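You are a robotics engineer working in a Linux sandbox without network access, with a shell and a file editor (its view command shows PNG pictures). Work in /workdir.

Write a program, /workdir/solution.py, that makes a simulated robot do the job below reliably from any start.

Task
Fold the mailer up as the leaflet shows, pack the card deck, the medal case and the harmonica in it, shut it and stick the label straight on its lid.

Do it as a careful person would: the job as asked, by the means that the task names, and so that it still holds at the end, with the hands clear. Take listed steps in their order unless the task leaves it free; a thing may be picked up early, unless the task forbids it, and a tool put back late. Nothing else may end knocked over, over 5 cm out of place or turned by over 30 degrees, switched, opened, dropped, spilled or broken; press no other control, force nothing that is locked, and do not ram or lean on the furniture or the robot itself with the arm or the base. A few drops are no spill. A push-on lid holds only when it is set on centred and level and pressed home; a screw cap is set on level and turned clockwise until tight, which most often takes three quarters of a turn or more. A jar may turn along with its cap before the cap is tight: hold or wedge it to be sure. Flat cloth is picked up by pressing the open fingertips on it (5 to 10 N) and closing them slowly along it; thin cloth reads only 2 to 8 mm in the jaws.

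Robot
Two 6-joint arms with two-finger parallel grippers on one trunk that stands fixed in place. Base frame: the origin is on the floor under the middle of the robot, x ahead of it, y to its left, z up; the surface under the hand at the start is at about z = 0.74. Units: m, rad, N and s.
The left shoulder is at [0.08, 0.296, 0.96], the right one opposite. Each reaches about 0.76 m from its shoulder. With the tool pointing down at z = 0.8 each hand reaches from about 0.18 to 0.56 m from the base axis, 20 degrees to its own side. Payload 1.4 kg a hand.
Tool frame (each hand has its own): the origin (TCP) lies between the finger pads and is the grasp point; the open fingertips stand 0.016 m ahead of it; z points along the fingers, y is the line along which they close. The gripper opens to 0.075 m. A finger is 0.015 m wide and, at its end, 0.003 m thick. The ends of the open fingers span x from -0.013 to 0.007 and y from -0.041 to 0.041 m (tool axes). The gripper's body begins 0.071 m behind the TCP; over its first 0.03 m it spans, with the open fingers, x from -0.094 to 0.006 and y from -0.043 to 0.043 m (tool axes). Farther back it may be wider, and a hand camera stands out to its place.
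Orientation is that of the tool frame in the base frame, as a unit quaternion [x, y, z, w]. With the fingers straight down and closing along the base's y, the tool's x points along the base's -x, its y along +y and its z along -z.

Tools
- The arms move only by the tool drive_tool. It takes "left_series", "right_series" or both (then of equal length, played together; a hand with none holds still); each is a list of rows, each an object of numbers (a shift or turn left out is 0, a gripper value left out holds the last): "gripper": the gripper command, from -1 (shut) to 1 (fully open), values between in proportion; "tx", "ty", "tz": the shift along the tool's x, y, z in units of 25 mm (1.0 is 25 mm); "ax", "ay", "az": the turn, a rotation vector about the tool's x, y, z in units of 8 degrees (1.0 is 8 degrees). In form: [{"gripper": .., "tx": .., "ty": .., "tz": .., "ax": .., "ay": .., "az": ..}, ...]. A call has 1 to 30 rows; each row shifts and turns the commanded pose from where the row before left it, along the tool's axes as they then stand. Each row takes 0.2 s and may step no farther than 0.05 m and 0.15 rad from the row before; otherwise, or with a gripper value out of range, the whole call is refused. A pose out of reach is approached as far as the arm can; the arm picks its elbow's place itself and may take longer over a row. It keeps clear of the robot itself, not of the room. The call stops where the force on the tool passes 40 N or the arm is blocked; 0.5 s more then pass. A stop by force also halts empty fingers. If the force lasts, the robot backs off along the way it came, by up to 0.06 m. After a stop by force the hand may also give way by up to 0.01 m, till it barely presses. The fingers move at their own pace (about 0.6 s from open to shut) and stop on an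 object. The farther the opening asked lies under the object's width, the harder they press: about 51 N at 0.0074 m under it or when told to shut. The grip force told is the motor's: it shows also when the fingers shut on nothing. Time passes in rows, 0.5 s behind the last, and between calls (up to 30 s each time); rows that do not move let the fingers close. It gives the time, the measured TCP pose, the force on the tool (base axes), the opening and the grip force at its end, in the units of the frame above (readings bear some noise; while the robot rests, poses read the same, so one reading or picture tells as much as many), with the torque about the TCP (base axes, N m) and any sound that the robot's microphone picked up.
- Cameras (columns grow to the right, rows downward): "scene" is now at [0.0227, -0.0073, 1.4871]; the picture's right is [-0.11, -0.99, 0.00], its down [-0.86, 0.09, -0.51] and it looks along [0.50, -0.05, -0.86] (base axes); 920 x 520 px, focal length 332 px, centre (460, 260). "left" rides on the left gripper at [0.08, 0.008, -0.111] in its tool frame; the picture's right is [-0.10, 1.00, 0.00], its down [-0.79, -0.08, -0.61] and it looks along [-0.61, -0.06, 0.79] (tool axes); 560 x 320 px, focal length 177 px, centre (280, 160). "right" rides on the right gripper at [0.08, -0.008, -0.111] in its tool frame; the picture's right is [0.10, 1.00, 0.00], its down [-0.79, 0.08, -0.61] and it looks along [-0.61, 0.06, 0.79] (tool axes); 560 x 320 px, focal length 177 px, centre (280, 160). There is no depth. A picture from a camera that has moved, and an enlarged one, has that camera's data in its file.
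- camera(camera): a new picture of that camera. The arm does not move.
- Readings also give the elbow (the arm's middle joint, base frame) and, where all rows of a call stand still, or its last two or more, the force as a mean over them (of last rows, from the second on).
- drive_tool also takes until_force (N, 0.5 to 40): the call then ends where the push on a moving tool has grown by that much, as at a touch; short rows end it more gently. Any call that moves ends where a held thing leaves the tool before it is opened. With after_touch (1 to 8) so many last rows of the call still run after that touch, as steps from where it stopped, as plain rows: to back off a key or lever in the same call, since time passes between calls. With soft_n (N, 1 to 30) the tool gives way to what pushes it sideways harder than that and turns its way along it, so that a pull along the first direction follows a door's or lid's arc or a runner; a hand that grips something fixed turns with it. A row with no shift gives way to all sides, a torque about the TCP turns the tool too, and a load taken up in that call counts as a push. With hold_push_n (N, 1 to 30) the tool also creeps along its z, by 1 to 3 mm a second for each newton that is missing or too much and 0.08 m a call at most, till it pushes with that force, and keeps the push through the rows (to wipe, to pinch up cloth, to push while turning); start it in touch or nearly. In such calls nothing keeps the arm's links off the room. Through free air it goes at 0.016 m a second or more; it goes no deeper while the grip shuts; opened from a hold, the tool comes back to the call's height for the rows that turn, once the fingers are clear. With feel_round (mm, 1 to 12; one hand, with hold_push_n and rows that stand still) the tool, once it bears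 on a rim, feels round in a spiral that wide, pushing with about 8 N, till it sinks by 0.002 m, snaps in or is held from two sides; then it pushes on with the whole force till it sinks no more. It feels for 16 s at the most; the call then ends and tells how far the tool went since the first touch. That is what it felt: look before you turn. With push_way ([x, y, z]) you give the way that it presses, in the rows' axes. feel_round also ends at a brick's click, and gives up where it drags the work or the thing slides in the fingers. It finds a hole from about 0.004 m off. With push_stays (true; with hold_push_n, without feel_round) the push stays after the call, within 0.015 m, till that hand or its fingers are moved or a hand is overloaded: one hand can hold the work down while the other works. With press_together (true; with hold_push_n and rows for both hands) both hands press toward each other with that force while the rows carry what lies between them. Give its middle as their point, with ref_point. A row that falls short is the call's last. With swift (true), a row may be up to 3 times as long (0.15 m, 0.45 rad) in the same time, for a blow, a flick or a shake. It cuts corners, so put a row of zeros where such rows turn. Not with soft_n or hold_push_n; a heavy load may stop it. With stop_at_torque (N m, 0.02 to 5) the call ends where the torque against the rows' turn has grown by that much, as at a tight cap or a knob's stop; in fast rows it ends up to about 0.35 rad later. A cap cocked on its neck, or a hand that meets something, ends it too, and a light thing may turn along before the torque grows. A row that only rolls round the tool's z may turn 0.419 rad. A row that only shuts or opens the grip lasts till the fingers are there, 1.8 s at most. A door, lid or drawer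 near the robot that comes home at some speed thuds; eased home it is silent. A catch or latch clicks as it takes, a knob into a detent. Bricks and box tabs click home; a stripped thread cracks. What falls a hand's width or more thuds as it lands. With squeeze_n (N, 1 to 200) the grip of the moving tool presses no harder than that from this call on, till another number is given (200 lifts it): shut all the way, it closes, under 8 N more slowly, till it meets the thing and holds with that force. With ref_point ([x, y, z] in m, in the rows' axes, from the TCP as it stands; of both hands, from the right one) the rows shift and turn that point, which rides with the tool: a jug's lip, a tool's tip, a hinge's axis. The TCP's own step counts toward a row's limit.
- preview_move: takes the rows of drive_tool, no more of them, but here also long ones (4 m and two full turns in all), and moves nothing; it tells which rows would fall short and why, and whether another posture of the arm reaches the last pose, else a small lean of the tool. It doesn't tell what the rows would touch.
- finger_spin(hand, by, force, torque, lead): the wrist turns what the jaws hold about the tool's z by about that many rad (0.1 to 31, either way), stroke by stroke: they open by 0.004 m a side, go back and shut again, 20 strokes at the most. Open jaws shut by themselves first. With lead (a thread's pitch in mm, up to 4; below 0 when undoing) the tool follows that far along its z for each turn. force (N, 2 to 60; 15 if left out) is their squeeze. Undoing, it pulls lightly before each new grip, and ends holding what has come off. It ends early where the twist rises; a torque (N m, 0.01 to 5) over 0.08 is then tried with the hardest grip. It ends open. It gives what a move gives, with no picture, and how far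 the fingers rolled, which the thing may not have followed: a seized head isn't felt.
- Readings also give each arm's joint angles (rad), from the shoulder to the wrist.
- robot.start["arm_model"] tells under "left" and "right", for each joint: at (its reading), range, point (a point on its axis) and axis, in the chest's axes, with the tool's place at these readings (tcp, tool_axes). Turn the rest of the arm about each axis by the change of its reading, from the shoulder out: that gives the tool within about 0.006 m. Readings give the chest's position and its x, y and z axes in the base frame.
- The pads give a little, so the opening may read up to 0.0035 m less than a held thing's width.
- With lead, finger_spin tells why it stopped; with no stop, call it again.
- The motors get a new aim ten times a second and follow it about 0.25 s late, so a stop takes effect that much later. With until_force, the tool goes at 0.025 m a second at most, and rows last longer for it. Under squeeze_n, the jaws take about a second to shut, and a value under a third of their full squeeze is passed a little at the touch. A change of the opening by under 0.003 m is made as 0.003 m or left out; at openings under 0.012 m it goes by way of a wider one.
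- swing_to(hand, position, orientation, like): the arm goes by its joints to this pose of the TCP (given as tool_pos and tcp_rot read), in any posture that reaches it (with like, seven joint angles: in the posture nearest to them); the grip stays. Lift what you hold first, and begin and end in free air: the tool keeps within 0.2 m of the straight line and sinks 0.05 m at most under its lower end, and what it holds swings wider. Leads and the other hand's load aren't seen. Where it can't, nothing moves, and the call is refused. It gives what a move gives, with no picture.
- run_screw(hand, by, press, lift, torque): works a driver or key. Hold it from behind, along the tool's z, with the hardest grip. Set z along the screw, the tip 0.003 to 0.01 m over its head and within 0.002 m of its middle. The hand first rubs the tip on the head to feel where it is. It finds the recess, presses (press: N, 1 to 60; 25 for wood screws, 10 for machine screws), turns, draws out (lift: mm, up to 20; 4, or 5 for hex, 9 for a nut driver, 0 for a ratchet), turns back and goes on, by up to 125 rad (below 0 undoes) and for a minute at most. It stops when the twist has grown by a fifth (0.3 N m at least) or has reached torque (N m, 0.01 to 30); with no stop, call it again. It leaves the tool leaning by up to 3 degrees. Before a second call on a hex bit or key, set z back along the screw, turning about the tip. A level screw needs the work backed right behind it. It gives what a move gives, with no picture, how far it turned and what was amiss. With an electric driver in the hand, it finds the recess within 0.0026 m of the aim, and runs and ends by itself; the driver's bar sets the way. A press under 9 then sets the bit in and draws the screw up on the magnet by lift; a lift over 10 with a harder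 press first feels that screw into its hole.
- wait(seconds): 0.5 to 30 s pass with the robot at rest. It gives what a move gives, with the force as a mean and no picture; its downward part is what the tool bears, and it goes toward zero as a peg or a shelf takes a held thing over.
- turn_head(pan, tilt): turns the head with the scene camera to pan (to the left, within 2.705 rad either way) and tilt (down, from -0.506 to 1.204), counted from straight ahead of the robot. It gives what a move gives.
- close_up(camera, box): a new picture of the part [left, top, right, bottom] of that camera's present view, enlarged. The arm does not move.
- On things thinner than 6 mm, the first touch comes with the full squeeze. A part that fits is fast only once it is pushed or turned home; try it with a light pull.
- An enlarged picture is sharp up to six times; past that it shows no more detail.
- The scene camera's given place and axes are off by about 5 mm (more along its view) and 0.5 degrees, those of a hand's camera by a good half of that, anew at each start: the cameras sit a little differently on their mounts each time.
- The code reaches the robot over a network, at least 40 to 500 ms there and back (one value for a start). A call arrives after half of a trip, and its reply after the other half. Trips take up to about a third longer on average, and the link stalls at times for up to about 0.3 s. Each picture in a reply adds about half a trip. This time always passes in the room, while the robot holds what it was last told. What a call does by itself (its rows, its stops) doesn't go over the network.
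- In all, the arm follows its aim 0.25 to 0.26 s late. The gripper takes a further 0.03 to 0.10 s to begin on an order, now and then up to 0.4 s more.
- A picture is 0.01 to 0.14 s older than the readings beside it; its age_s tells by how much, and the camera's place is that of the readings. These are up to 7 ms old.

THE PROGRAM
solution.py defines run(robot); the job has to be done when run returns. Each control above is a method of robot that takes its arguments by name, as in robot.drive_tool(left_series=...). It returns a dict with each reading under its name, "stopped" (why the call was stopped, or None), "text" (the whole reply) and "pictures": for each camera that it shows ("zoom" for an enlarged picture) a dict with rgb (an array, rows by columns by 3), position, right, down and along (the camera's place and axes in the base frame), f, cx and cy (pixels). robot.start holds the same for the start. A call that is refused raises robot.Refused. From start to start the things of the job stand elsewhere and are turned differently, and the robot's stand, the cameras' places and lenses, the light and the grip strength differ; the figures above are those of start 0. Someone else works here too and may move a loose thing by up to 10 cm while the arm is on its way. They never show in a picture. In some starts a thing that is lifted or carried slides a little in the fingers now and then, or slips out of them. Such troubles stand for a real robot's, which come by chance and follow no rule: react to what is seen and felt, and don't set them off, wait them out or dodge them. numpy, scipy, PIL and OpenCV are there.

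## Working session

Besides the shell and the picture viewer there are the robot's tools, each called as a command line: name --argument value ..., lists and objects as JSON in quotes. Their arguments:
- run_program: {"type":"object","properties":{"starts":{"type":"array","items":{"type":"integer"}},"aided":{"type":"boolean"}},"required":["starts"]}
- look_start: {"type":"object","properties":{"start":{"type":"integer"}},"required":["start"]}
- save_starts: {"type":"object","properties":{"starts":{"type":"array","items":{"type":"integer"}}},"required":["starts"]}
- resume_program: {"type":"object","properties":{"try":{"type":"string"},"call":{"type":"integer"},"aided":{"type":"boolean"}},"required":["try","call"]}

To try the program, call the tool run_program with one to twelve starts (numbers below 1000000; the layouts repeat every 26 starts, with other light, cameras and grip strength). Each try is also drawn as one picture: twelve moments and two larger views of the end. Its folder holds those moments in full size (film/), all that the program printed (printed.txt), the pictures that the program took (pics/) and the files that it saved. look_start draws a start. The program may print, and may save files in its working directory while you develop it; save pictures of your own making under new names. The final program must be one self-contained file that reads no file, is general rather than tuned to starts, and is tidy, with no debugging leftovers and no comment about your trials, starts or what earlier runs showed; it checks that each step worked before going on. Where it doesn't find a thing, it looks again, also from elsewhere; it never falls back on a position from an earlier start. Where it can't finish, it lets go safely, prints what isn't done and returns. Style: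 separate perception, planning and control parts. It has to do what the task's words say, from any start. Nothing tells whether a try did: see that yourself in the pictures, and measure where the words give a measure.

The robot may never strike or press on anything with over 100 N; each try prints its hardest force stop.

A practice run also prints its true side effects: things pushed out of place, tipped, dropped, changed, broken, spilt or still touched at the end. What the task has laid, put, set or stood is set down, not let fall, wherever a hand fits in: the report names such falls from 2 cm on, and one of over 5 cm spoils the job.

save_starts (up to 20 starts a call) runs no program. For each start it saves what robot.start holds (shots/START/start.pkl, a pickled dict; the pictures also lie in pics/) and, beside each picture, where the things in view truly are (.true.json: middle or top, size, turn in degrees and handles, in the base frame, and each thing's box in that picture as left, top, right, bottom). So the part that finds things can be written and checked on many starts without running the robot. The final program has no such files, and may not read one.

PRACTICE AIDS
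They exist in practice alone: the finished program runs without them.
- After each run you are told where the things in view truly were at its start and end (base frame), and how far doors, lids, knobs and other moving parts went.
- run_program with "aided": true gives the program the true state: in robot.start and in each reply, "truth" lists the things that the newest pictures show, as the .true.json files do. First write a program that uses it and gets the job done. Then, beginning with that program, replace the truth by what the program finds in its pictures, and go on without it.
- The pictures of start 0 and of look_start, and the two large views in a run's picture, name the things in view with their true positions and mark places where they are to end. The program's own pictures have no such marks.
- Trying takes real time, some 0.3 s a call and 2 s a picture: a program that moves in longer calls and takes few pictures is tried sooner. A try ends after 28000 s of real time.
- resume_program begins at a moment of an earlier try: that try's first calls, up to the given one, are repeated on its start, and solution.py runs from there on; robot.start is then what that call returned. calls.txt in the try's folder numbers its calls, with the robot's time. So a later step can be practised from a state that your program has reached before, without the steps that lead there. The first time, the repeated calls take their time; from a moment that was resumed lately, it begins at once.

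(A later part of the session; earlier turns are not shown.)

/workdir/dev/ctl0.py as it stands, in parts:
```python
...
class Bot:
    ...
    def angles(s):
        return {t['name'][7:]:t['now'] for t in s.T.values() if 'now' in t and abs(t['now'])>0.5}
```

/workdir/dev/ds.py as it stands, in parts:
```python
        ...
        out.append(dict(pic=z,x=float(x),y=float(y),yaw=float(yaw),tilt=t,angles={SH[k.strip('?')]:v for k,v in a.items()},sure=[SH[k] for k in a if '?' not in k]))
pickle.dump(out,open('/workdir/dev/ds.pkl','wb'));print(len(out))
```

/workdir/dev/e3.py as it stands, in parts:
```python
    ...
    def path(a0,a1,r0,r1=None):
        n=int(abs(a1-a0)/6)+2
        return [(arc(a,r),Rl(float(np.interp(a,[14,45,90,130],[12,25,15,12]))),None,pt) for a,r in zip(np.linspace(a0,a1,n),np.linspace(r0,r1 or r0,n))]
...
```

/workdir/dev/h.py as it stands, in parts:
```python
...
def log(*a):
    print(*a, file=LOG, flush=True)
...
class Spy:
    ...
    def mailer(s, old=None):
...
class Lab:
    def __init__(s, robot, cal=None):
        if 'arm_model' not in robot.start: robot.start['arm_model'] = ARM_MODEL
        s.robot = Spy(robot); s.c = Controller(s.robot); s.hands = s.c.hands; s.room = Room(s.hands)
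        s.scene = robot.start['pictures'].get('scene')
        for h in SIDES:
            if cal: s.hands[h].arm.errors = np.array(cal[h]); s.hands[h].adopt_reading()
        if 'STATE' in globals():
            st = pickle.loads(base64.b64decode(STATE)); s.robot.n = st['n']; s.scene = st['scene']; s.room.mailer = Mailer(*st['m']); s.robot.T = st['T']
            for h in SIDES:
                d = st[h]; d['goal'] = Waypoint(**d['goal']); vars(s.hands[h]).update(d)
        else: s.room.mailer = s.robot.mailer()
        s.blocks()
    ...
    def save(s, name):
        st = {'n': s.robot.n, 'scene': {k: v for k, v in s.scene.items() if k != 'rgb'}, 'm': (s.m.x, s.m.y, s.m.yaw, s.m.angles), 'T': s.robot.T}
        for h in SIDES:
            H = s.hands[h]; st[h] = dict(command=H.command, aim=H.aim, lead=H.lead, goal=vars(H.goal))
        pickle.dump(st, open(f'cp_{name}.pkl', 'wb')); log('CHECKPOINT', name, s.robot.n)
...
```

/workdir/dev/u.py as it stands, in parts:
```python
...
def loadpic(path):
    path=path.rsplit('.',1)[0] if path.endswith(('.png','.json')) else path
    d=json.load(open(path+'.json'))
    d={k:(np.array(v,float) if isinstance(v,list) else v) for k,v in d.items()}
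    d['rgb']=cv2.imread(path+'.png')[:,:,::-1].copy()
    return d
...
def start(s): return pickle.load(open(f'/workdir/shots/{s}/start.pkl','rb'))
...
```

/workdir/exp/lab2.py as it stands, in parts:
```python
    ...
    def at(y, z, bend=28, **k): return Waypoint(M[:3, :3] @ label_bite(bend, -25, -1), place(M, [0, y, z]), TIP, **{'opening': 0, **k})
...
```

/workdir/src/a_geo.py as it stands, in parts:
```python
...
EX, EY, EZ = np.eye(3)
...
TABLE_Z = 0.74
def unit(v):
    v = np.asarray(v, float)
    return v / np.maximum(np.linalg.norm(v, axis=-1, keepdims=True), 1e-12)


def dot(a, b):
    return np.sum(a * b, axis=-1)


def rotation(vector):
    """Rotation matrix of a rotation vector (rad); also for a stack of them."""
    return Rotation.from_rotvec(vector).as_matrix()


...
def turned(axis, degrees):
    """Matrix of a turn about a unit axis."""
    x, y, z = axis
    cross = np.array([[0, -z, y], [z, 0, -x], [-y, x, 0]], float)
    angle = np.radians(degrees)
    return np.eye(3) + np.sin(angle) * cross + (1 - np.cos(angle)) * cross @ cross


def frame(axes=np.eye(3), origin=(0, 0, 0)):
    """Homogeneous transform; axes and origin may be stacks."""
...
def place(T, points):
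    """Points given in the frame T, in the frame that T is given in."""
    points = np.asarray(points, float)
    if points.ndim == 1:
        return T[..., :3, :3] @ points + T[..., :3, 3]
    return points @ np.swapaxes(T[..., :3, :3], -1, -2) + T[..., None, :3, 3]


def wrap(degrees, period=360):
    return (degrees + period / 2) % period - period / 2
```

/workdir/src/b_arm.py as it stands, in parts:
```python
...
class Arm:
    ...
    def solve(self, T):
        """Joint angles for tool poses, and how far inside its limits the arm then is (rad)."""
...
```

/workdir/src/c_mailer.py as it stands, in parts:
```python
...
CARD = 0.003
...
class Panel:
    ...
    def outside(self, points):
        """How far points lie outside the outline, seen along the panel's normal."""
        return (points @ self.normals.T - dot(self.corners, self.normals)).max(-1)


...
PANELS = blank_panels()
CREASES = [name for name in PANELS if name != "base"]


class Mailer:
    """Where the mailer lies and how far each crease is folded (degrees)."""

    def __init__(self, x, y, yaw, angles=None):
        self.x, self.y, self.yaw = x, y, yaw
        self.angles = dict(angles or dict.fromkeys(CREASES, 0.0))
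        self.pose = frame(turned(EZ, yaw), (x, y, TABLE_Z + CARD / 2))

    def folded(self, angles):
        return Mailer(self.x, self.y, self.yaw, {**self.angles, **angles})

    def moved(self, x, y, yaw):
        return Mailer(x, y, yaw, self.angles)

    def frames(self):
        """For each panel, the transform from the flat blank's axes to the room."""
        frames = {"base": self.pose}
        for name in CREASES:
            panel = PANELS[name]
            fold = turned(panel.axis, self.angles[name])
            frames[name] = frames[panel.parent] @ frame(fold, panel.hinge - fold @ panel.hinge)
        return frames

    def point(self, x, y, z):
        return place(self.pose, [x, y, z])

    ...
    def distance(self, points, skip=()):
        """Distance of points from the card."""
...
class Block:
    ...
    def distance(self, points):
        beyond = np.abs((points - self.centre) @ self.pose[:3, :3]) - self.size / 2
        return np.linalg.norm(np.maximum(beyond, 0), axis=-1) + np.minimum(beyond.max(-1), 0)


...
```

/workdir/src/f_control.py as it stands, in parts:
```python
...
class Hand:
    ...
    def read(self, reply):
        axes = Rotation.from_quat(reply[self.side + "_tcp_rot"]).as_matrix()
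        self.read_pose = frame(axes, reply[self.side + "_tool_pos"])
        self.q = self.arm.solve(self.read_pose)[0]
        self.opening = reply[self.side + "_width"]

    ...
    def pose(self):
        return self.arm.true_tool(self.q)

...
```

View /workdir/dev/t.png

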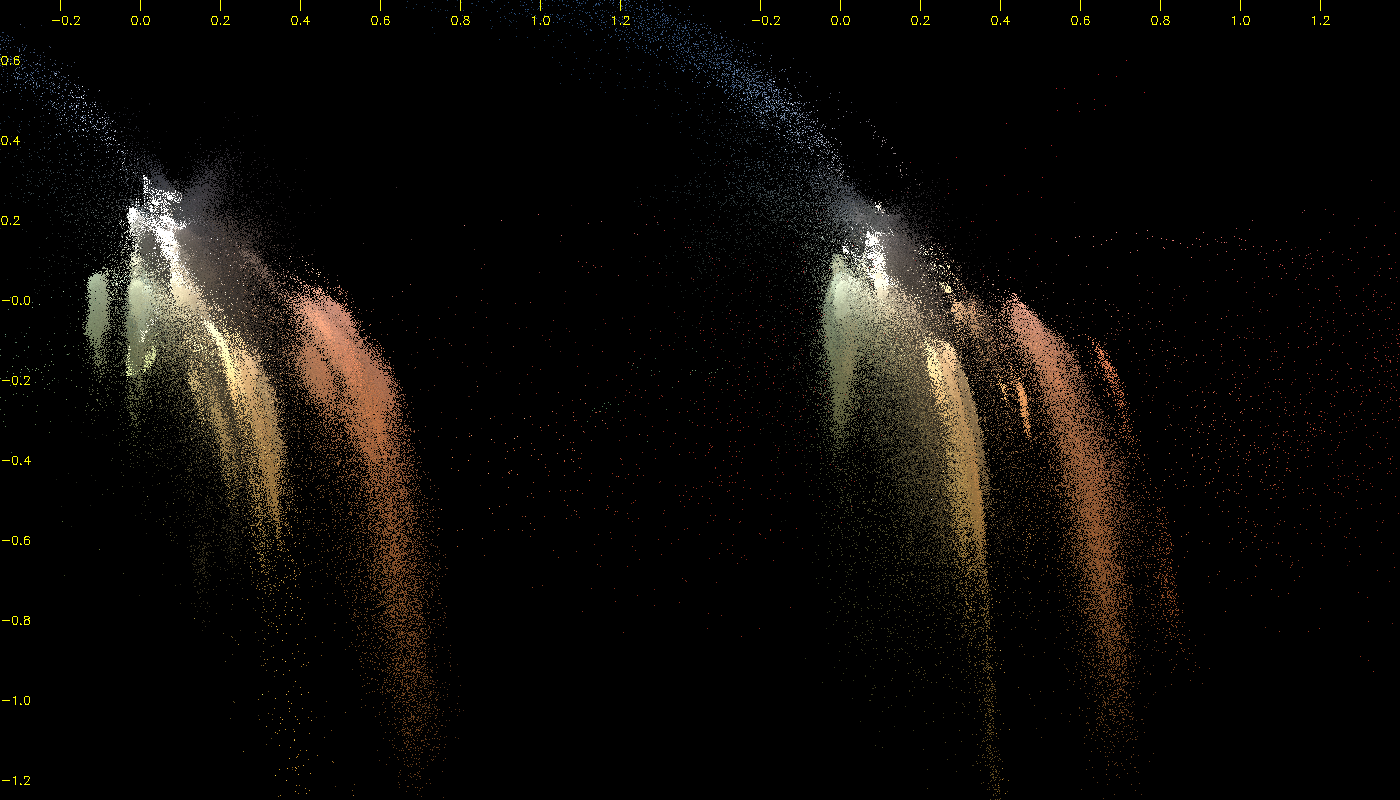

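```bash
cd /workdir && mkdir -p old && cp -r src old/src7 && cp dev/h.py old/h7.py && python3 - <<'EOF'
import re
p='/workdir/src/a_geo.py';s=open(p).read()
s=s.replace('''    """Matrix of a turn about a unit axis."""
    x, y, z = axis
    cross = np.array([[0, -z, y], [z, 0, -x], [-y, x, 0]], float)
    angle = np.radians(degrees)
''','''    """Matrix of a turn about a unit axis; also for a stack of angles."""
    x, y, z = axis
    cross = np.array([[0, -z, y], [z, 0, -x], [-y, x, 0]], float)
    angle = np.radians(degrees)[..., None, None]
''')
s=s.replace('''def wrap(degrees''','''def level(x, y, yaw, z=TABLE_Z):
    """The frame of a thing that lies level; also for stacks."""
    return frame(turned(EZ, yaw), np.stack(np.broadcast_arrays(x, y, z), -1))


def wrap(degrees''')
open(p,'w').write(s)
p='/workdir/src/c_mailer.py';s=open(p).read()
s=s.replace('''    """Where the mailer lies and how far each crease is folded (degrees)."""
''','''    """Where the mailer lies and how far each crease is folded (degrees); the numbers may be stacks."""
''')
s=s.replace('''        self.pose = frame(turned(EZ, yaw), (x, y, TABLE_Z + CARD / 2))
''','''        self.pose = level(x, y, yaw, TABLE_Z + CARD / 2)

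    @staticmethod
    def of(numbers):
        x, y, yaw, *angles = np.moveaxis(numbers, -1, 0)
        return Mailer(x, y, yaw, zip(CREASES, angles))

    def numbers(self):
        return np.array([self.x, self.y, self.yaw, *(self.angles[name] for name in CREASES)], float)
''')
s=s.replace('''CREASES = [name for name in PANELS if name != "base"]
''','''CREASES = [name for name in PANELS if name != "base"]


def off_blank(points):
    """How far points lie outside the flat blank."""
    return np.min([panel.outside(points) for panel in PANELS.values()], axis=0)


class Rim:
    """Points along the rims of all panels, with their panel's number and the ways along and out of the rim."""

    def __init__(self, step):
        rows = []
        for number, panel in enumerate(PANELS.values()):
            for a, b, out in zip(panel.corners, np.roll(panel.corners, -1, 0), panel.normals):
                count = max(1, round(np.linalg.norm(b - a) / step))
                rows += [(number, a + (b - a) * (k + 0.5) / count, unit(b - a), out) for k in range(count)]
        self.panel, self.points, self.along, self.out = (np.array(column) for column in zip(*rows))
        x, y = np.abs(self.points[:, 0]), self.points[:, 1]
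        self.plain = ~((x < 0.014) & (y < -0.13) | (x > 0.248) & (np.abs(np.abs(y) - 0.0315) < 0.014))
        self.cut = off_blank(self.points + 0.0007 * self.out) > 0
        self.open = self.plain & (off_blank(self.points + 0.009 * self.out) > 0.007)


RIM = Rim(0.008)
OUTLINE = RIM.points[RIM.cut]
''')
open(p,'w').write(s)
EOF
cat > src/d1_view.py <<'EOF'


# ======================================================================
# Perception: pictures
# ======================================================================

class View:
    """A picture and its camera, with the pixels sorted by colour."""

    def __init__(self, picture, correction=np.eye(4), tint=None):
        axes = Rotation.from_matrix(np.transpose([picture[name] for name in ("right", "down", "along")])).as_matrix()
        self.stated = frame(axes, picture["position"])
        self.pose = correction @ self.stated
        self.f, self.centre = picture["f"], np.array([picture["cx"], picture["cy"]]) - 0.5
        self.size = np.array(picture["rgb"].shape[1::-1])
        logs = np.log(cv2.GaussianBlur(picture["rgb"].astype(np.float32), (0, 0), 0.8) + 6)
        self.light = logs[..., 1]
        chroma = logs[..., ::2] - logs[..., 1:2]
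        self.tint = self.table_tint(chroma) if tint is None else tint
        self.red, self.blue = np.moveaxis(chroma - self.tint.astype(np.float32), -1, 0)
        self.cardness = np.clip((self.red - 0.04) / 0.2, 0, 1)
        self.table = (np.abs(self.red) < 0.06) & (self.blue < 0.1) & (self.blue > -0.6)
        self.card = (self.red > 0.17) & (self.red < 0.4 - 0.15 * self.blue) & (self.blue < -0.07)

    @property
    def eye(self):
        return self.pose[:3, 3]

    def table_tint(self, chroma):
        """The commonest green where the table must be."""
        spots = np.stack(np.meshgrid(np.arange(0.3, 0.68, 0.005), np.arange(-0.55, 0.55, 0.005), TABLE_Z), -1)
        values = self.sample(chroma, spots.reshape(-1, 3), np.nan)
        values = values[(values[:, 1] < -0.08) & (values[:, 0] < 0.1) & (values.sum(1) < -0.13)]
        near = np.abs(values[::10, None] - values) < [0.02, 0.05]
        return np.median(values[near.all(-1)[near.all(-1).sum(1).argmax()]], axis=0)

    def pixels(self, points):
        local = (points - self.eye) @ self.pose[:3, :3]
        return self.centre + self.f * local[..., :2] / np.maximum(local[..., 2:], 1e-4)

    def rays(self, pixels):
        local = np.concatenate([(pixels - self.centre) / self.f, np.ones_like(pixels[..., :1])], -1)
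        return local @ self.pose[:3, :3].T

    def at_height(self, pixels, z):
        rays = self.rays(np.asarray(pixels, float))
        return self.eye + rays * ((z - self.eye[2]) / np.minimum(rays[..., 2:], -1e-3))

    def sample(self, image, points, outside=0):
        """The image's values where the points show in it."""
        pixels = np.clip(self.pixels(points), -9, 9999).astype(np.float32).reshape(-1, 2)
        grid = np.resize(pixels, (len(pixels) // 512 + 1, 512, 2))
        values = cv2.remap(image.astype(np.float32, copy=False), grid, None, cv2.INTER_LINEAR,
                           borderValue=(outside,) * 4)
        return values.reshape(-1, *image.shape[2:])[:len(pixels)].reshape(points.shape[:-1] + image.shape[2:])

    def scale(self, point):
        """Pixels to a metre at a point's distance."""
        return self.f / np.linalg.norm(point - self.eye)

    def known(self, width):
        """Pixels that show card or table and are at least `width` pixels away from anything else."""
        plain = cv2.morphologyEx((self.card | self.table).astype(np.uint8), cv2.MORPH_CLOSE, disc(width))
        return cv2.erode(plain, disc(width)).astype(np.float32)


def disc(radius):
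    return cv2.getStructuringElement(cv2.MORPH_ELLIPSE, (2 * round(radius) + 1,) * 2)


def peaks(profiles, offsets):
    """Where each profile peaks, near peaks being preferred, and how high."""
    index = np.clip(np.argmax(profiles * (1 - 0.5 * (offsets / offsets[-1]) ** 2), axis=1), 1, len(offsets) - 2)
    before, top, after = (profiles[np.arange(len(index)), index + k] for k in (-1, 0, 1))
    shift = np.clip((before - after) / np.minimum(2 * (before - 2 * top + after), -1e-9), -1, 1)
    return offsets[index] + shift * (offsets[1] - offsets[0]), np.where((top >= before) & (top >= after), top, 0)


def robust_step(rates, misses, weights, softness, pull, spread):
    """Least-squares change of some numbers that minds outliers little; the prior wants the change `pull`."""
    change = np.zeros(len(spread))
    for _ in range(4):
        trust = weights / (1 + ((misses - rates @ change) / softness) ** 2)
        information = rates.T * trust @ rates + np.diag(spread ** -2.0)
        change = np.linalg.solve(information, rates.T @ (trust * misses) + pull / spread ** 2)
    return change, information
EOF
cat > src/d2_track.py <<'EOF'


# ======================================================================
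# Perception: the shape of the mailer
# ======================================================================

PANEL_CORNERS = np.array([panel.corners[np.minimum(np.arange(8), len(panel.corners) - 1)] for panel in PANELS.values()])


def lineage(name):
    return [] if name == "base" else [name] + lineage(PANELS[name].parent)


CARRIES = np.array([[crease in lineage(name) for crease in CREASES] for name in PANELS])


def stacked_frames(numbers):
    return np.stack(list(Mailer.of(numbers).frames().values()), -3)


def nearness(frames, eye, rays):
    """For rays from the eye, one over the multiple of the ray at which it first meets the card; else 0."""
    corners = place(frames, PANEL_CORNERS) - eye
    heights = dot(corners[..., 0, :], frames[..., :3, 2])[..., None] + 1e-9
    sides = np.cross(corners, np.roll(corners, -1, -2)) * np.sign(heights)[..., None]
    planes = np.concatenate([(frames[..., :3, 2] / heights)[..., None, :], sides], -2).swapaxes(-2, -3)
    planes = planes.reshape(*planes.shape[:-3], -1, 3).astype(np.float32)
    values = planes @ np.swapaxes(rays, -1, -2).astype(np.float32)
    values = values.reshape(*values.shape[:-2], 9, len(PANELS), -1)
    return np.where(values[..., 1:, :, :].min(-3) >= 0, values[..., 0, :, :], 0).max(-2)


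class Evidence:
    """What one view says about the mailer: where edges run, and where card or table shows."""

    def __init__(self, view, middle):
        self.view = view
        millimetre = view.scale(middle) / 1000
        blur = max(0.8 * millimetre, 0.8)
        known = view.known(max(2.5 * millimetre, 2.5))
        tensor = 0
        for image, gain in ((view.light, 1.0), (view.cardness, 0.4)):
            smooth = cv2.GaussianBlur(image, (0, 0), blur) * gain * 2.5 * blur
            dx, dy = (cv2.Sobel(smooth, cv2.CV_32F, *order) / 8 for order in ((1, 0), (0, 1)))
            tensor = tensor + np.dstack([dx * dx, dx * dy, dy * dy]) * known[..., None]
        self.sharp = np.dstack([cv2.GaussianBlur(tensor, (0, 0), blur), known])
        capped = tensor / (1 + (tensor[..., :1] + tensor[..., 2:]) / 0.04)
        self.soft = np.dstack([cv2.GaussianBlur(capped, (0, 0), 3 * blur) * 2, known])
        step = max(round(10 * millimetre), 8)
        rows, columns = np.nonzero((view.card | view.table)[::step, ::step] & (known[::step, ::step] > 0))
        self.rays = view.rays(np.c_[columns, rows] * float(step))
        self.is_card = view.card[rows * step, columns * step]

    def rims(self, frames):
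        """The rims' points as the camera meets them, the ways across them, and how much each one counts."""
        T = frames[..., RIM.panel, :3, :]
        points, along, out = ((T[..., :3] @ v[..., None])[..., 0] for v in (RIM.points, RIM.along, RIM.out))
        points, normal = points + T[..., 3], T[..., 2]
        toward = unit(self.view.eye - points)
        face_only = (dot(out, toward) < 0) | ~RIM.cut
        points = points + normal * (face_only * np.sign(dot(normal, toward)) * CARD / 2)[..., None]
        rays = points - self.view.eye
        seen = nearness(frames, self.view.eye, rays) < 1 + 0.004 / np.linalg.norm(rays, axis=-1)
        across = np.cross(along, toward)
        return points, unit(across), seen * np.linalg.norm(across, axis=-1) * np.where(RIM.cut, 1, 0.5) * RIM.plain

    def contrast(self, tensor, points, across):
        """The step in brightness or colour across the rims, and whether the picture tells."""
        n = unit(self.view.pixels(points + 0.001 * across) - self.view.pixels(points))
        xx, xy, yy, known = np.moveaxis(self.view.sample(tensor, points), -1, 0)
        return np.sqrt(np.maximum(xx * n[..., 0] ** 2 + 2 * xy * n[..., 0] * n[..., 1] + yy * n[..., 1] ** 2, 0)), known

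    def wrong_pixels(self, frames):
        return np.sum((nearness(frames, self.view.eye, self.rays) > 0) != self.is_card, axis=-1)

    def score(self, frames, tensor):
        points, across, weights = self.rims(frames)
        step, known = self.contrast(tensor, points, across)
        return np.sum(weights * known * (np.tanh(step / 0.12) - 0.35), axis=-1) - self.wrong_pixels(frames)

    def edges(self, mailer, frames, reach):
        """Rates of the rims' places by the mailer's numbers, how far off the edges lie, and their weights."""
        points, across, weights = self.rims(frames)
        keep = weights > 0.1
        points, across, weights = points[keep], across[keep], weights[keep]
        offsets = np.linspace(-reach, reach, 21)
        step, known = self.contrast(self.sharp, points[:, None] + offsets[:, None] * across[:, None], across[:, None])
        misses, heights = peaks(step, offsets)
        axes = np.array([EZ] + [T[:3, :3] @ PANELS[name].axis for name, T in zip(CREASES, frames[1:])])
        pivots = np.array([mailer.pose[:3, 3]] + [place(T, PANELS[name].hinge) for name, T in zip(CREASES, frames[1:])])
        turns = dot(np.cross(axes, points[:, None] - pivots), across[:, None]) * np.radians(1)
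        turns[:, 1:] *= CARRIES[RIM.panel[keep]]
        return np.c_[across[:, :2], turns], misses, weights * known[:, 10] * np.clip((heights - 0.04) / 0.1, 0, 1)


def settle(evidence, numbers, expected, spread):
    """Pull the mailer's rims onto the nearest edges; gives the numbers and their uncertainties."""
    for reach in (0.009, 0.007, 0.005, 0.004, 0.003, 0.003):
        found = [e.edges(Mailer.of(numbers), stacked_frames(numbers), reach) for e in evidence]
        rates, misses, weights = (np.concatenate(column) for column in zip(*found))
        change, information = robust_step(rates, misses, weights / 0.002 ** 2, reach / 3, expected - numbers, spread)
        numbers = numbers + change
    return numbers, np.sqrt(np.diag(np.linalg.inv(information)))


def fit_mailer(views, mailer, spread):
    """The shape that best explains the views, near an expected one.

    Gives the shape, the uncertainties of its numbers and the share of the card's pixels that it gets wrong."""
    evidence = [Evidence(view, mailer.point(0, 0, 0.04)) for view in views]
    expected = mailer.numbers()
    random = np.random.default_rng(0)

    def scores(numbers, kind):
        frames = stacked_frames(numbers)
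        penalty = np.sum(np.log1p(((numbers - expected) / spread) ** 2), axis=-1)
        return sum(e.score(frames, getattr(e, kind)) for e in evidence) - 1.5 * penalty

    loose = spread > [0.004, 0.004, 2] + [5] * len(CREASES)
    best = expected[None]
    for turn in range(5 if loose.any() else 0):
        parents = best[random.integers(len(best), size=40 + 15 * loose.sum())]
        fresh = expected + spread * random.normal(size=parents.shape)
        nudged = parents + spread * random.normal(size=parents.shape) * 0.2
        redraw = random.random(parents.shape) < (1.5 / loose.sum() if turn else 1)
        pool = np.r_[best, np.where(loose, np.where(redraw, fresh, nudged), parents)]
        best = pool[np.argsort(-scores(pool, "soft"))[:5]]
    fits = [settle(evidence, numbers, expected, spread) for numbers in np.unique(np.r_[best[:4], [expected]], axis=0)]
    numbers, doubt = fits[np.argmax(scores(np.array([fit[0] for fit in fits]), "sharp"))]
    wrong = sum(e.wrong_pixels(stacked_frames(numbers)) for e in evidence)
    return Mailer.of(numbers), doubt, wrong / max(1, sum(e.is_card.sum() for e in evidence))
EOF
cat > dev/lib.py <<'EOF'
import sys,glob,time,pickle,json; sys.path.insert(0,'/workdir/dev'); import u
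def load(upto='z'):
    g={}; exec(compile(''.join(open(f).read() for f in sorted(glob.glob('/workdir/src/*.py')) if f.split('/')[-1]<upto),'SRC','exec'),g); return g
def short(n): return ''.join(w[0] for w in n.split()).upper() if n != 'lid' else 'LID'
def overlay(g,view,m,im,col=(0,255,255)):
    import cv2,numpy as np
    e=g['Evidence'].__new__(g['Evidence']);e.view=view;p,a,w=e.rims(g['stacked_frames'](m.numbers()))
    for x in view.pixels(p[w>.1]):
        if abs(x).max()<3000: cv2.circle(im,(int(x[0]*16),int(x[1]*16)),28,col,-1,cv2.LINE_AA,4)
    return im
EOF
cat > dev/tr0.py <<'EOF'
# scene correction for start 12 from truth, then the tracker on the data set
from lib import *; g=load('e'); globals().update(g)
D=pickle.load(open('/workdir/dev/ds.pkl','rb'));tint=View(u.start(12)['pictures']['scene']).tint;print(tint)
M=lambda d:Mailer(d['x'],d['y'],d['yaw']).folded(d['angles'])
C=np.eye(4);E=[(Evidence(View(u.loadpic(d['pic']),C,tint),M(d).point(0,0,.04)),M(d)) for d in D[::6]]
for reach in (.015,.012,.008,.005,.004,.003,.003):
    R=[];Y=[];W=[]
    for e,m in E:
        e.view.pose=C@e.view.stated;F=stacked_frames(m.numbers());p,a,w=e.rims(F);k=w>.1;_,y,ww=e.edges(m,F,reach)
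        R.append(-np.c_[a[k],np.cross(p[k]-e.view.eye,a[k])]);Y.append(y);W.append(ww)
    ch,_=robust_step(np.concatenate(R),np.concatenate(Y),np.concatenate(W)/.002**2,reach/3,np.zeros(6),np.array([.01]*6));eye=e.view.eye
    C=frame(rotation(ch[3:]),eye+ch[:3]-rotation(ch[3:])@eye)@C;print(np.round(ch*1e3,1),np.median(abs(np.concatenate(Y)[np.concatenate(W)>.3]))*1e3)
pickle.dump((C,tint),open('/workdir/dev/c12.pkl','wb'))
EOF
cd dev && time python3 tr0.py
```

```text
[-0.07916699 -0.2044567 ]Traceback (most recent call last):
  File "/workdir/dev/tr0.py", line 5, in <module>
    C=np.eye(4);E=[(Evidence(View(u.loadpic(d['pic']),C,tint),M(d).point(0,0,.04)),M(d)) for d in D[::6]]
                    ~~~~~~~~^^^^^^^^^^^^^^^^^^^^^^^^^^^^^^^^^^^^^^^^^^^^^^^^^^^^^^
  File "SRC", line 514, in __init__
  File "SRC", line 514, in <genexpr>
cv2.error: OpenCV(4.12.0) /io/opencv/modules/imgproc/src/filter.simd.hpp:3096: error: (-213:The function/feature is not implemented) Unsupported combination of buffer format (=6), and destination format (=5) in function 'getLinearColumnFilter'


real	0m0.895s
user	0m0.785s
sys	0m0.193s
```

```bash
cd /workdir && sed -i 's/millimetre = view.scale(middle) \/ 1000/millimetre = float(view.scale(middle)) \/ 1000/' src/d2_track.py && cd dev && time python3 tr0.py
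cat > tr1.py <<'EOF'
from lib import *; g=load('e'); globals().update(g)
D=pickle.load(open('/workdir/dev/ds.pkl','rb'));C,tint=pickle.load(open('/workdir/dev/c12.pkl','rb'))
M=lambda d:Mailer(d['x'],d['y'],d['yaw']).folded(d['angles'])
rng=np.random.default_rng(1);ims=[];names=['x','y','yaw']+[short(n) for n in CREASES];bad=0;n=0;t0=time.time()
sel=eval(sys.argv[1]) if len(sys.argv)>1 else range(1,len(D),5)
for i in sel:
    d=D[i];m=M(d);x=m.numbers();prev=M(D[i-1]).numbers();ch=abs(x-prev)>8
    if ch.sum()>4 or d['tilt']!='0': ch[:]=False
    spread=np.r_[.005,.005,2,[3.]*16];spread[ch]=20;rng=np.random.default_rng(i);ex=x+spread*rng.normal(size=19)*.6
    v=View(u.loadpic(d['pic']),C,tint);f,doubt,wrong=fit_mailer([v],Mailer.of(ex),spread);err=f.numbers()-x;err[:2]*=1e3;doubt[:2]*=1e3
    sure=np.array([True]*3+[c in d['sure'] for c in CREASES]);big=(abs(err)>np.r_[2.5,2.5,1.5,[5]*16])&sure;n+=1
    if big.any():
        bad+=1;print(i,d['pic'][14:17],'wr %.3f'%wrong,' '.join('%s%s %.0f%+.1f±%.1f'%(names[k],'*'*int(ch[k]),x[k],err[k],doubt[k]) for k in np.flatnonzero(big)))
        im=overlay(g,v,m,overlay(g,v,f,(255*(u.loadpic(d['pic'])['rgb']/255.)**.7).astype(np.uint8)),(255,0,255));cv2.putText(im,str(i),(5,30),0,1,(255,255,0),2);ims.append(cv2.resize(im,(700,396),interpolation=cv2.INTER_AREA))
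print(bad,n,(time.time()-t0)/n);ims=(ims+[np.zeros((396,700,3),np.uint8)]*6)[:6];u.save('/workdir/dev/t.png',np.vstack([np.hstack(ims[i:i+2]) for i in (0,2,4)]))
EOF
OMP_NUM_THREADS=1 python3 tr1.py
```

```text
[-0.07916699 -0.2044567 ]
[-3.5 -2.5 -2.4  2.1  1.8  6.3] 4.755915075220288
[ 0.4 -0.3 -1.4  0.6  0.3  0.5] 1.1606775744648306
[ 0.9  0.1 -0.5  0.1  0.9 -0.2] 0.9194078691009877
[ 0.8 -1.   0.1  1.1  1.   0.5] 0.6394041805612029
[ 0.3 -0.5  0.2  0.5  0.5  0.3] 0.5074861318174319
[ 0.3 -0.4  0.5  0.3  0.7  0.4] 0.3445590741570594
[ 0.1 -0.2  0.2  0.1  0.3  0.1] 0.3304944945977851
26 022 wr 0.045 x 0-4.0±4.2 y 0-5.5±2.6
81 031 wr 0.055 BW* 138-22.5±0.8
121 034 wr 0.018 LBE* 144+28.4±20.0
141 035 wr 0.000 y 0+2.8±1.5 LWT* 36-12.9±11.7 LIW* 106+7.6±10.7
151 038 wr 0.000 LBE* 92+5.8±2.0
161 039 wr 0.032 y 0+4.6±1.7 LIW* 58-5.1±3.6
166 039 wr 0.000 y 0+4.0±1.4
181 041 wr 0.006 LWT* 64-15.6±10.3 LIW* 87+13.7±10.5
186 042 wr 0.033 LBE* 140-23.4±20.0
196 043 wr 0.000 LIW* 75-5.4±4.8
201 043 wr 0.015 LWT* 47+11.9±12.3 LIW* 65-11.5±12.5
216 045 wr 0.000 y 0+5.2±1.3 RBE* 2-9.1±20.0
231 047 wr 0.013 y 0+3.6±1.2
241 048 wr 0.000 yaw -90+1.7±1.0
251 049 wr 0.049 yaw -90+2.1±1.2 LOW 90-5.4±3.0
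256 049 wr 0.023 y 0+3.2±0.7
266 051 wr 0.024 y 0-2.9±1.2
271 051 wr 0.036 y 0-3.6±3.0 yaw -89+2.1±1.3 LWT 91-5.4±3.0
281 053 wr 0.254 x 0+5.6±4.0 yaw -91-2.5±1.0
301 055 wr 0.130 TF* 87+10.3±10.6 LIW 89-6.3±3.0 ROW 90+5.5±1.0
306 056 wr 0.042 TF* 115+7.9±12.9
21 66 0.42105593103351013
real	0m7.659s
user	0m6.179s
sys	0m1.537s
```

```bash
cd /workdir/dev && OMP_NUM_THREADS=1 python3 tr1.py "[81,161,166,216,256,281]"
```

```text
81 031 wr 0.055 BW* 138-22.5±0.8
161 039 wr 0.032 y 0+4.6±1.7 LIW* 58-5.1±3.6
166 039 wr 0.000 y 0+4.0±1.4
216 045 wr 0.000 y 0+5.2±1.3 RBE* 2-9.1±20.0
256 049 wr 0.023 y 0+3.2±0.7
281 053 wr 0.254 x 0+5.6±4.0 yaw -91-2.5±1.0
6 6 0.4262402852376302
```

View /workdir/dev/t.png

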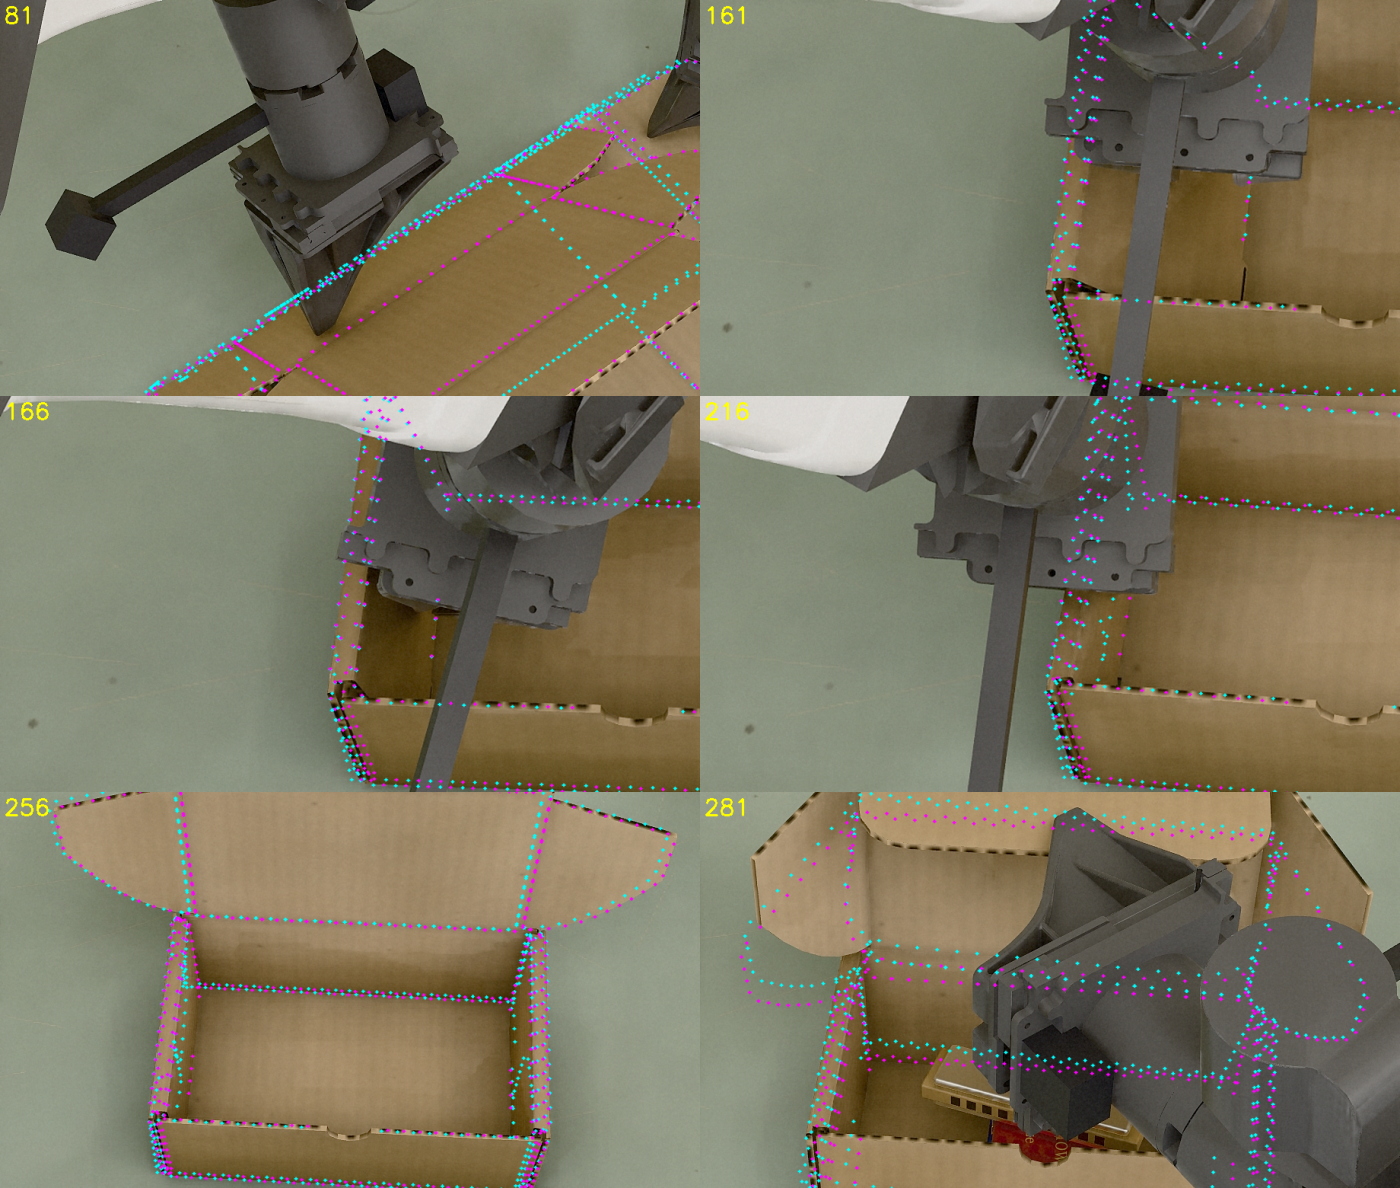

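```bash
cd /workdir && python3 - <<'EOF'
p='/workdir/src/d2_track.py';s=open(p).read()
s=s.replace('''        return points, unit(across), seen * np.linalg.norm(across, axis=-1) * np.where(RIM.cut, 1, 0.5) * RIM.plain
''','''        weights = np.linalg.norm(across, axis=-1) * np.clip(0.25 + 3 * np.abs(dot(normal, toward)), 0, 1)
        return points, unit(across), weights * seen * np.where(RIM.cut, 1, 0.5) * RIM.plain
''')
open(p,'w').write(s)
p='/workdir/dev/tr1.py';s=open(p).read()
s=s.replace("        bad+=1;print(i,","        e=Evidence(v,m.point(0,0,.04));y=settle([e],x,ex,spread)[0];sc=e.score(stacked_frames(np.array([f.numbers(),y])),e.sharp)\n        bad+=1;print(i,'sc %.0f/%.0f'%tuple(sc),np.round((y-x)[:2]*1e3,1),")
s=s.replace("big=(abs(err)>np.r_[2.5,2.5,1.5,[5]*16])&sure","big=(abs(err)>np.r_[2,2,1.2,[4]*16])&sure&(abs(err)>2*doubt)")
s=s.replace("spread[ch]=20;","spread[3:][(abs(x[3:]-90)<4.5)&(abs(x[3:]-prev[3:])<1)&np.array(['lid' not in c and 'tuck' not in c for c in CREASES])]=1;spread[ch]=20;")
open(p,'w').write(s)
EOF
cd dev; OMP_NUM_THREADS=1 python3 tr1.py "range(1,327,2)"
```

```text
55 sc 50/49 [ 0.4 -0.9] 027 wr 0.032 LBE* -79-14.8±2.6
69 sc 19/19 [ 3.6 -0. ] 028 wr 0.012 x 0+4.7±1.9
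97 sc 35/30 [-1.3  0.3] 032 wr 0.049 x 0-2.3±1.0
145 sc 12/11 [-2.9 -0.7] 036 wr 0.077 LBE* 138-8.1±2.7
203 sc 25/24 [-0.7  1.2] 044 wr 0.000 LIW* 114-22.8±4.3
205 sc 27/25 [1.2 3.1] 044 wr 0.000 yaw -90+1.7±0.8
209 sc 23/23 [-1.8 -0.4] 044 wr 0.007 y 0+2.5±1.2
219 sc 21/21 [-2.1 -1.1] 046 wr 0.034 x 0-2.1±1.0
239 sc 68/69 [ 0.1 -2.2] 048 wr 0.016 y 0-2.8±1.0 RFE* 89+17.6±2.8
247 sc 24/24 [0.2 0.5] 049 wr 0.089 RIW 10+4.7±2.3
249 sc 18/17 [0.8 6.4] 049 wr 0.026 y 0+6.7±3.2
265 sc 14/13 [1.  1.5] 051 wr 0.053 RIW* 57+25.9±4.0
281 sc -46/-76 [0.2 1.7] 053 wr 0.254 x 0+4.9±2.3 yaw -91-2.2±1.0
283 sc 69/66 [ 0.2 -0.4] 053 wr 0.013 RLW* 105+14.0±2.1
285 sc 49/79 [-0.1  0.6] 053 wr 0.044 LLW* 57+6.0±2.2
289 sc 69/66 [0.5 0.1] 054 wr 0.006 LLW* 99+19.1±3.1
303 sc 18/17 [-0.7 -0.4] 056 wr 0.083 LID* 31+31.1±2.1
317 sc 56/57 [ 0.4 -0. ] 058 wr 0.044 LID* 51+27.4±2.2
18 163 0.4460318264054374
```

```bash
cd /workdir/dev && ls ../src && OMP_NUM_THREADS=1 python3 tr1.py "[239,283,285,289,303,317]"
```

```text
a_geo.py
b_arm.py
c_mailer.py
d1_view.py
d2_track.py
e_plan.py
f_control.py
239 sc 68/69 [ 0.1 -2.2] 048 wr 0.016 y 0-2.8±1.0 RFE* 89+17.6±2.8
283 sc 69/66 [ 0.2 -0.4] 053 wr 0.013 RLW* 105+14.0±2.1
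285 sc 49/79 [-0.1  0.6] 053 wr 0.044 LLW* 57+6.0±2.2
289 sc 69/66 [0.5 0.1] 054 wr 0.006 LLW* 99+19.1±3.1
303 sc 18/17 [-0.7 -0.4] 056 wr 0.083 LID* 31+31.1±2.1
317 sc 56/57 [ 0.4 -0. ] 058 wr 0.044 LID* 51+27.4±2.2
6 6 0.518266757329305
```

View /workdir/dev/t.png

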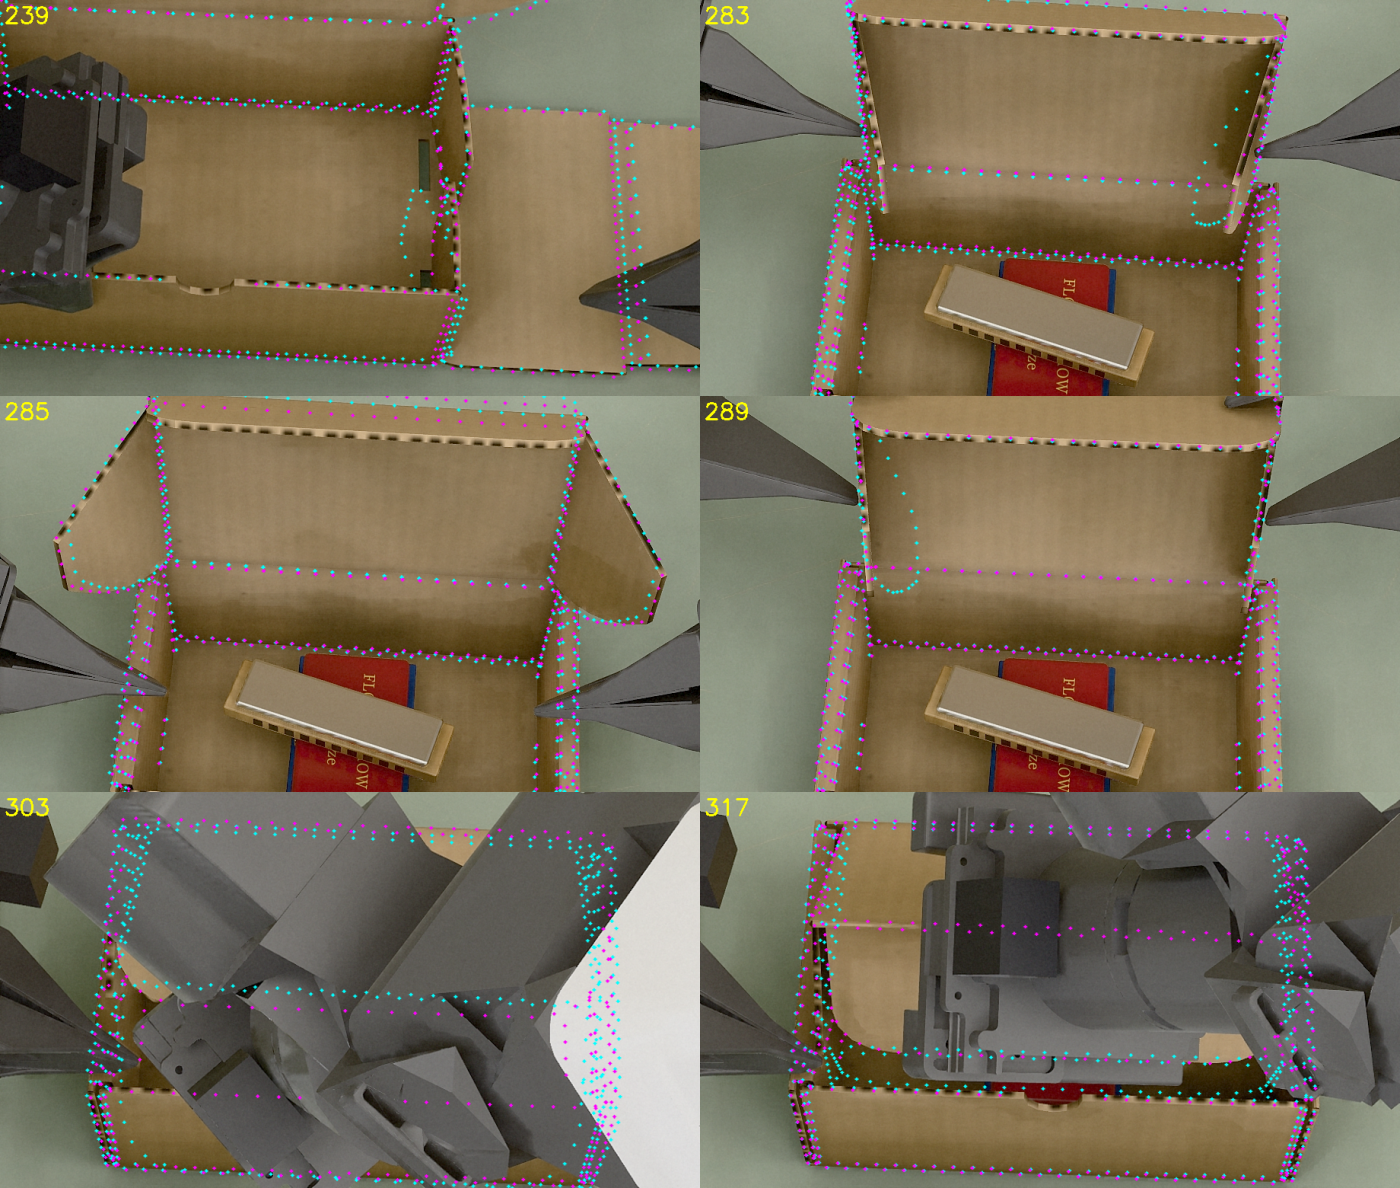

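```bash
cd /workdir && python3 - <<'EOF'
p='/workdir/src/d2_track.py';s=open(p).read()
s=s.replace('''        weights = np.linalg.norm(across, axis=-1) * np.clip(0.25 + 3 * np.abs(dot(normal, toward)), 0, 1)
        return points, unit(across), weights * seen * np.where(RIM.cut, 1, 0.5) * RIM.plain
''','''        weights = np.linalg.norm(across, axis=-1) * seen * np.where(RIM.cut, 1, 0.5) * RIM.plain
        return points, unit(across), weights, np.where(face_only, 0, np.clip(3 * dot(out, toward), 0, 1))
''')
s=s.replace('''        """The rims' points as the camera meets them, the ways across them, and how much each one counts."""''','''        """The rims' points, the ways across them, how much each one counts and how well its flutes show."""''')
s=s.replace('''        points, across, weights = self.rims(frames)
        step, known = self.contrast(tensor, points, across)
        return np.sum(weights * known * (np.tanh(step / 0.12) - 0.35), axis=-1) - self.wrong_pixels(frames)
''','''        """How well each of a stack of shapes explains the view; a bit of an edge earns its credit only once."""
        points, across, weights, fluted = self.rims(frames)
        step, known = self.contrast(tensor, points, across)
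        merit = weights * known * (0.8 + 0.7 * fluted) * (np.tanh(step / (0.13 + 0.17 * fluted)) - 0.4)
        cells = (np.clip(self.view.pixels(points), 0, self.view.size) // self.cell).astype(int)
        credit = np.zeros((len(frames), *(self.view.size // self.cell + 1)))
        np.maximum.at(credit, (np.arange(len(frames))[:, None], cells[..., 0], cells[..., 1]), merit)
        return credit.sum((1, 2)) + np.minimum(merit, 0).sum(1) - self.wrong_pixels(frames)
''')
s=s.replace('''        points, across, weights = self.rims(frames)
        keep''','''        points, across, weights, _ = self.rims(frames)
        keep''')
s=s.replace('''        step = max(round(10 * millimetre), 8)
        rows, columns = np.nonzero((view.card | view.table)[::step, ::step] & (known[::step, ::step] > 0))
        self.rays = view.rays(np.c_[columns, rows] * float(step))
        self.is_card = view.card[rows * step, columns * step]
''','''        self.cell = max(round(7 * millimetre), 4)
        step = max(round(10 * millimetre), 8)
        rows, columns = np.nonzero((view.card | view.table)[::step, ::step] & (known[::step, ::step] > 0))
        self.rays = view.rays(np.c_[columns, rows] * float(step))
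        self.is_card = view.card[rows * step, columns * step]
''')
open(p,'w').write(s)
EOF
sed -i 's/p,a,w=e.rims/p,a,w,_=e.rims/' dev/lib.py dev/tr0.py; cd dev; OMP_NUM_THREADS=1 python3 tr1.py "range(1,327,2)" > /tmp/a.txt & OMP_NUM_THREADS=1 python3 tr1.py "range(2,327,2)" > /tmp/b.txt; wait; cat /tmp/a.txt /tmp/b.txt
```

```text
69 sc 11/12 [ 3.6 -0. ] 028 wr 0.012 x 0+4.3±1.9
75 sc 7/13 [-1.3  2. ] 030 wr 0.066 y 0+2.3±0.9 RBE* -13+38.5±5.9
97 sc 11/9 [-1.3  0.3] 032 wr 0.052 x 0-2.0±0.9
121 sc 4/4 [-0.1 -1.1] 034 wr 0.018 LBE* 144+25.2±7.5
151 sc 24/24 [-1.8 -1.3] 038 wr 0.000 LBE* 92+6.2±2.0
161 sc 16/15 [1.9 2.3] 039 wr 0.032 y 0+2.9±1.3
203 sc 15/14 [-0.2  0.2] 044 wr 0.000 LIW* 114-24.0±4.2
219 sc 13/13 [-2.1 -1.1] 046 wr 0.034 x 0-2.1±0.9
239 sc 47/45 [ 0.3 -1.2] 048 wr 0.016 y 0-2.0±1.0 RFE* 89+15.0±4.0
247 sc 11/11 [0.4 0.2] 049 wr 0.089 RIW 10+4.7±2.3
249 sc 10/10 [1.  6.4] 049 wr 0.017 y 0+6.5±2.6
263 sc 14/14 [-1.8  2.2] 050 wr 0.008 x 0-2.2±1.0
265 sc 9/8 [1.  3.3] 051 wr 0.053 RIW* 57+18.9±4.9
281 sc -66/-80 [1.2 1.6] 053 wr 0.254 x 0+5.9±2.3 yaw -91-2.2±0.8
283 sc 53/52 [ 0.4 -0.2] 053 wr 0.013 RLW* 105-5.8±1.6
303 sc 9/10 [-0.8 -0.3] 056 wr 0.125 LID* 31+15.1±2.0
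305 sc 8/5 [ 0.7 -1. ] 056 wr 0.048 x 0+4.7±1.4 LID* 44-10.8±1.5
309 sc 31/55 [ 0.4 -0.3] 057 wr 0.037 BW 90-4.4±1.6
317 sc 35/41 [0.4 0. ] 058 wr 0.044 LID* 51+26.7±2.1
19 163 0.43538116092330836
26 sc -0/-1 [-4.4 -5.7] 022 wr 0.045 y 0-5.6±2.7
54 sc -42/-189 [-1.7  2.1] 027 wr 0.068 x 0+4.5±0.9 y 0-8.4±1.0 LID* 27+52.9±3.1
78 sc 33/28 [0.1 1. ] 031 wr 0.017 LBE -1+4.3±2.0
84 sc 33/33 [0.2 1.2] 031 wr 0.010 LBE* -1+4.4±2.1
120 sc 4/4 [-0.7 -0.2] 034 wr 0.019 LBE* 135-12.0±2.5
152 sc 19/19 [-0.3 -2. ] 038 wr 0.007 y 0-2.1±0.7
168 sc 17/17 [0.3 3.1] 040 wr 0.012 y 0+3.5±1.3
178 sc 27/25 [ 0.3 -0.9] 041 wr 0.026 LFE 98-4.3±1.9
204 sc 17/17 [1.8 0.7] 044 wr 0.036 yaw -90+1.9±0.8
208 sc 15/15 [-2.8 -0.3] 044 wr 0.000 x 0-2.8±1.2
212 sc 16/14 [ 0.2 -0.6] 045 wr 0.000 BW* 91+13.6±1.4
242 sc -35/-41 [ 0.5 -2.4] 048 wr 0.234 y 0-7.4±1.5
260 sc 16/16 [-2.4  1.4] 050 wr 0.015 x 0-2.5±0.9
266 sc 17/16 [ 0.9 -0.9] 051 wr 0.024 y 0-2.5±1.2
292 sc 56/56 [ 0.4 -0.7] 054 wr 0.023 TF* 67+4.9±1.8
302 sc 19/20 [-1.4  0.3] 055 wr 0.041 LID* 54+14.7±2.1 TF* 66+13.2±2.0
16 163 0.4392381314119678
```

```bash
cd /workdir/dev && OMP_NUM_THREADS=1 python3 tr1.py "[239,242,212,292,302,309]" >/dev/null
```

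```text
(no output)
```

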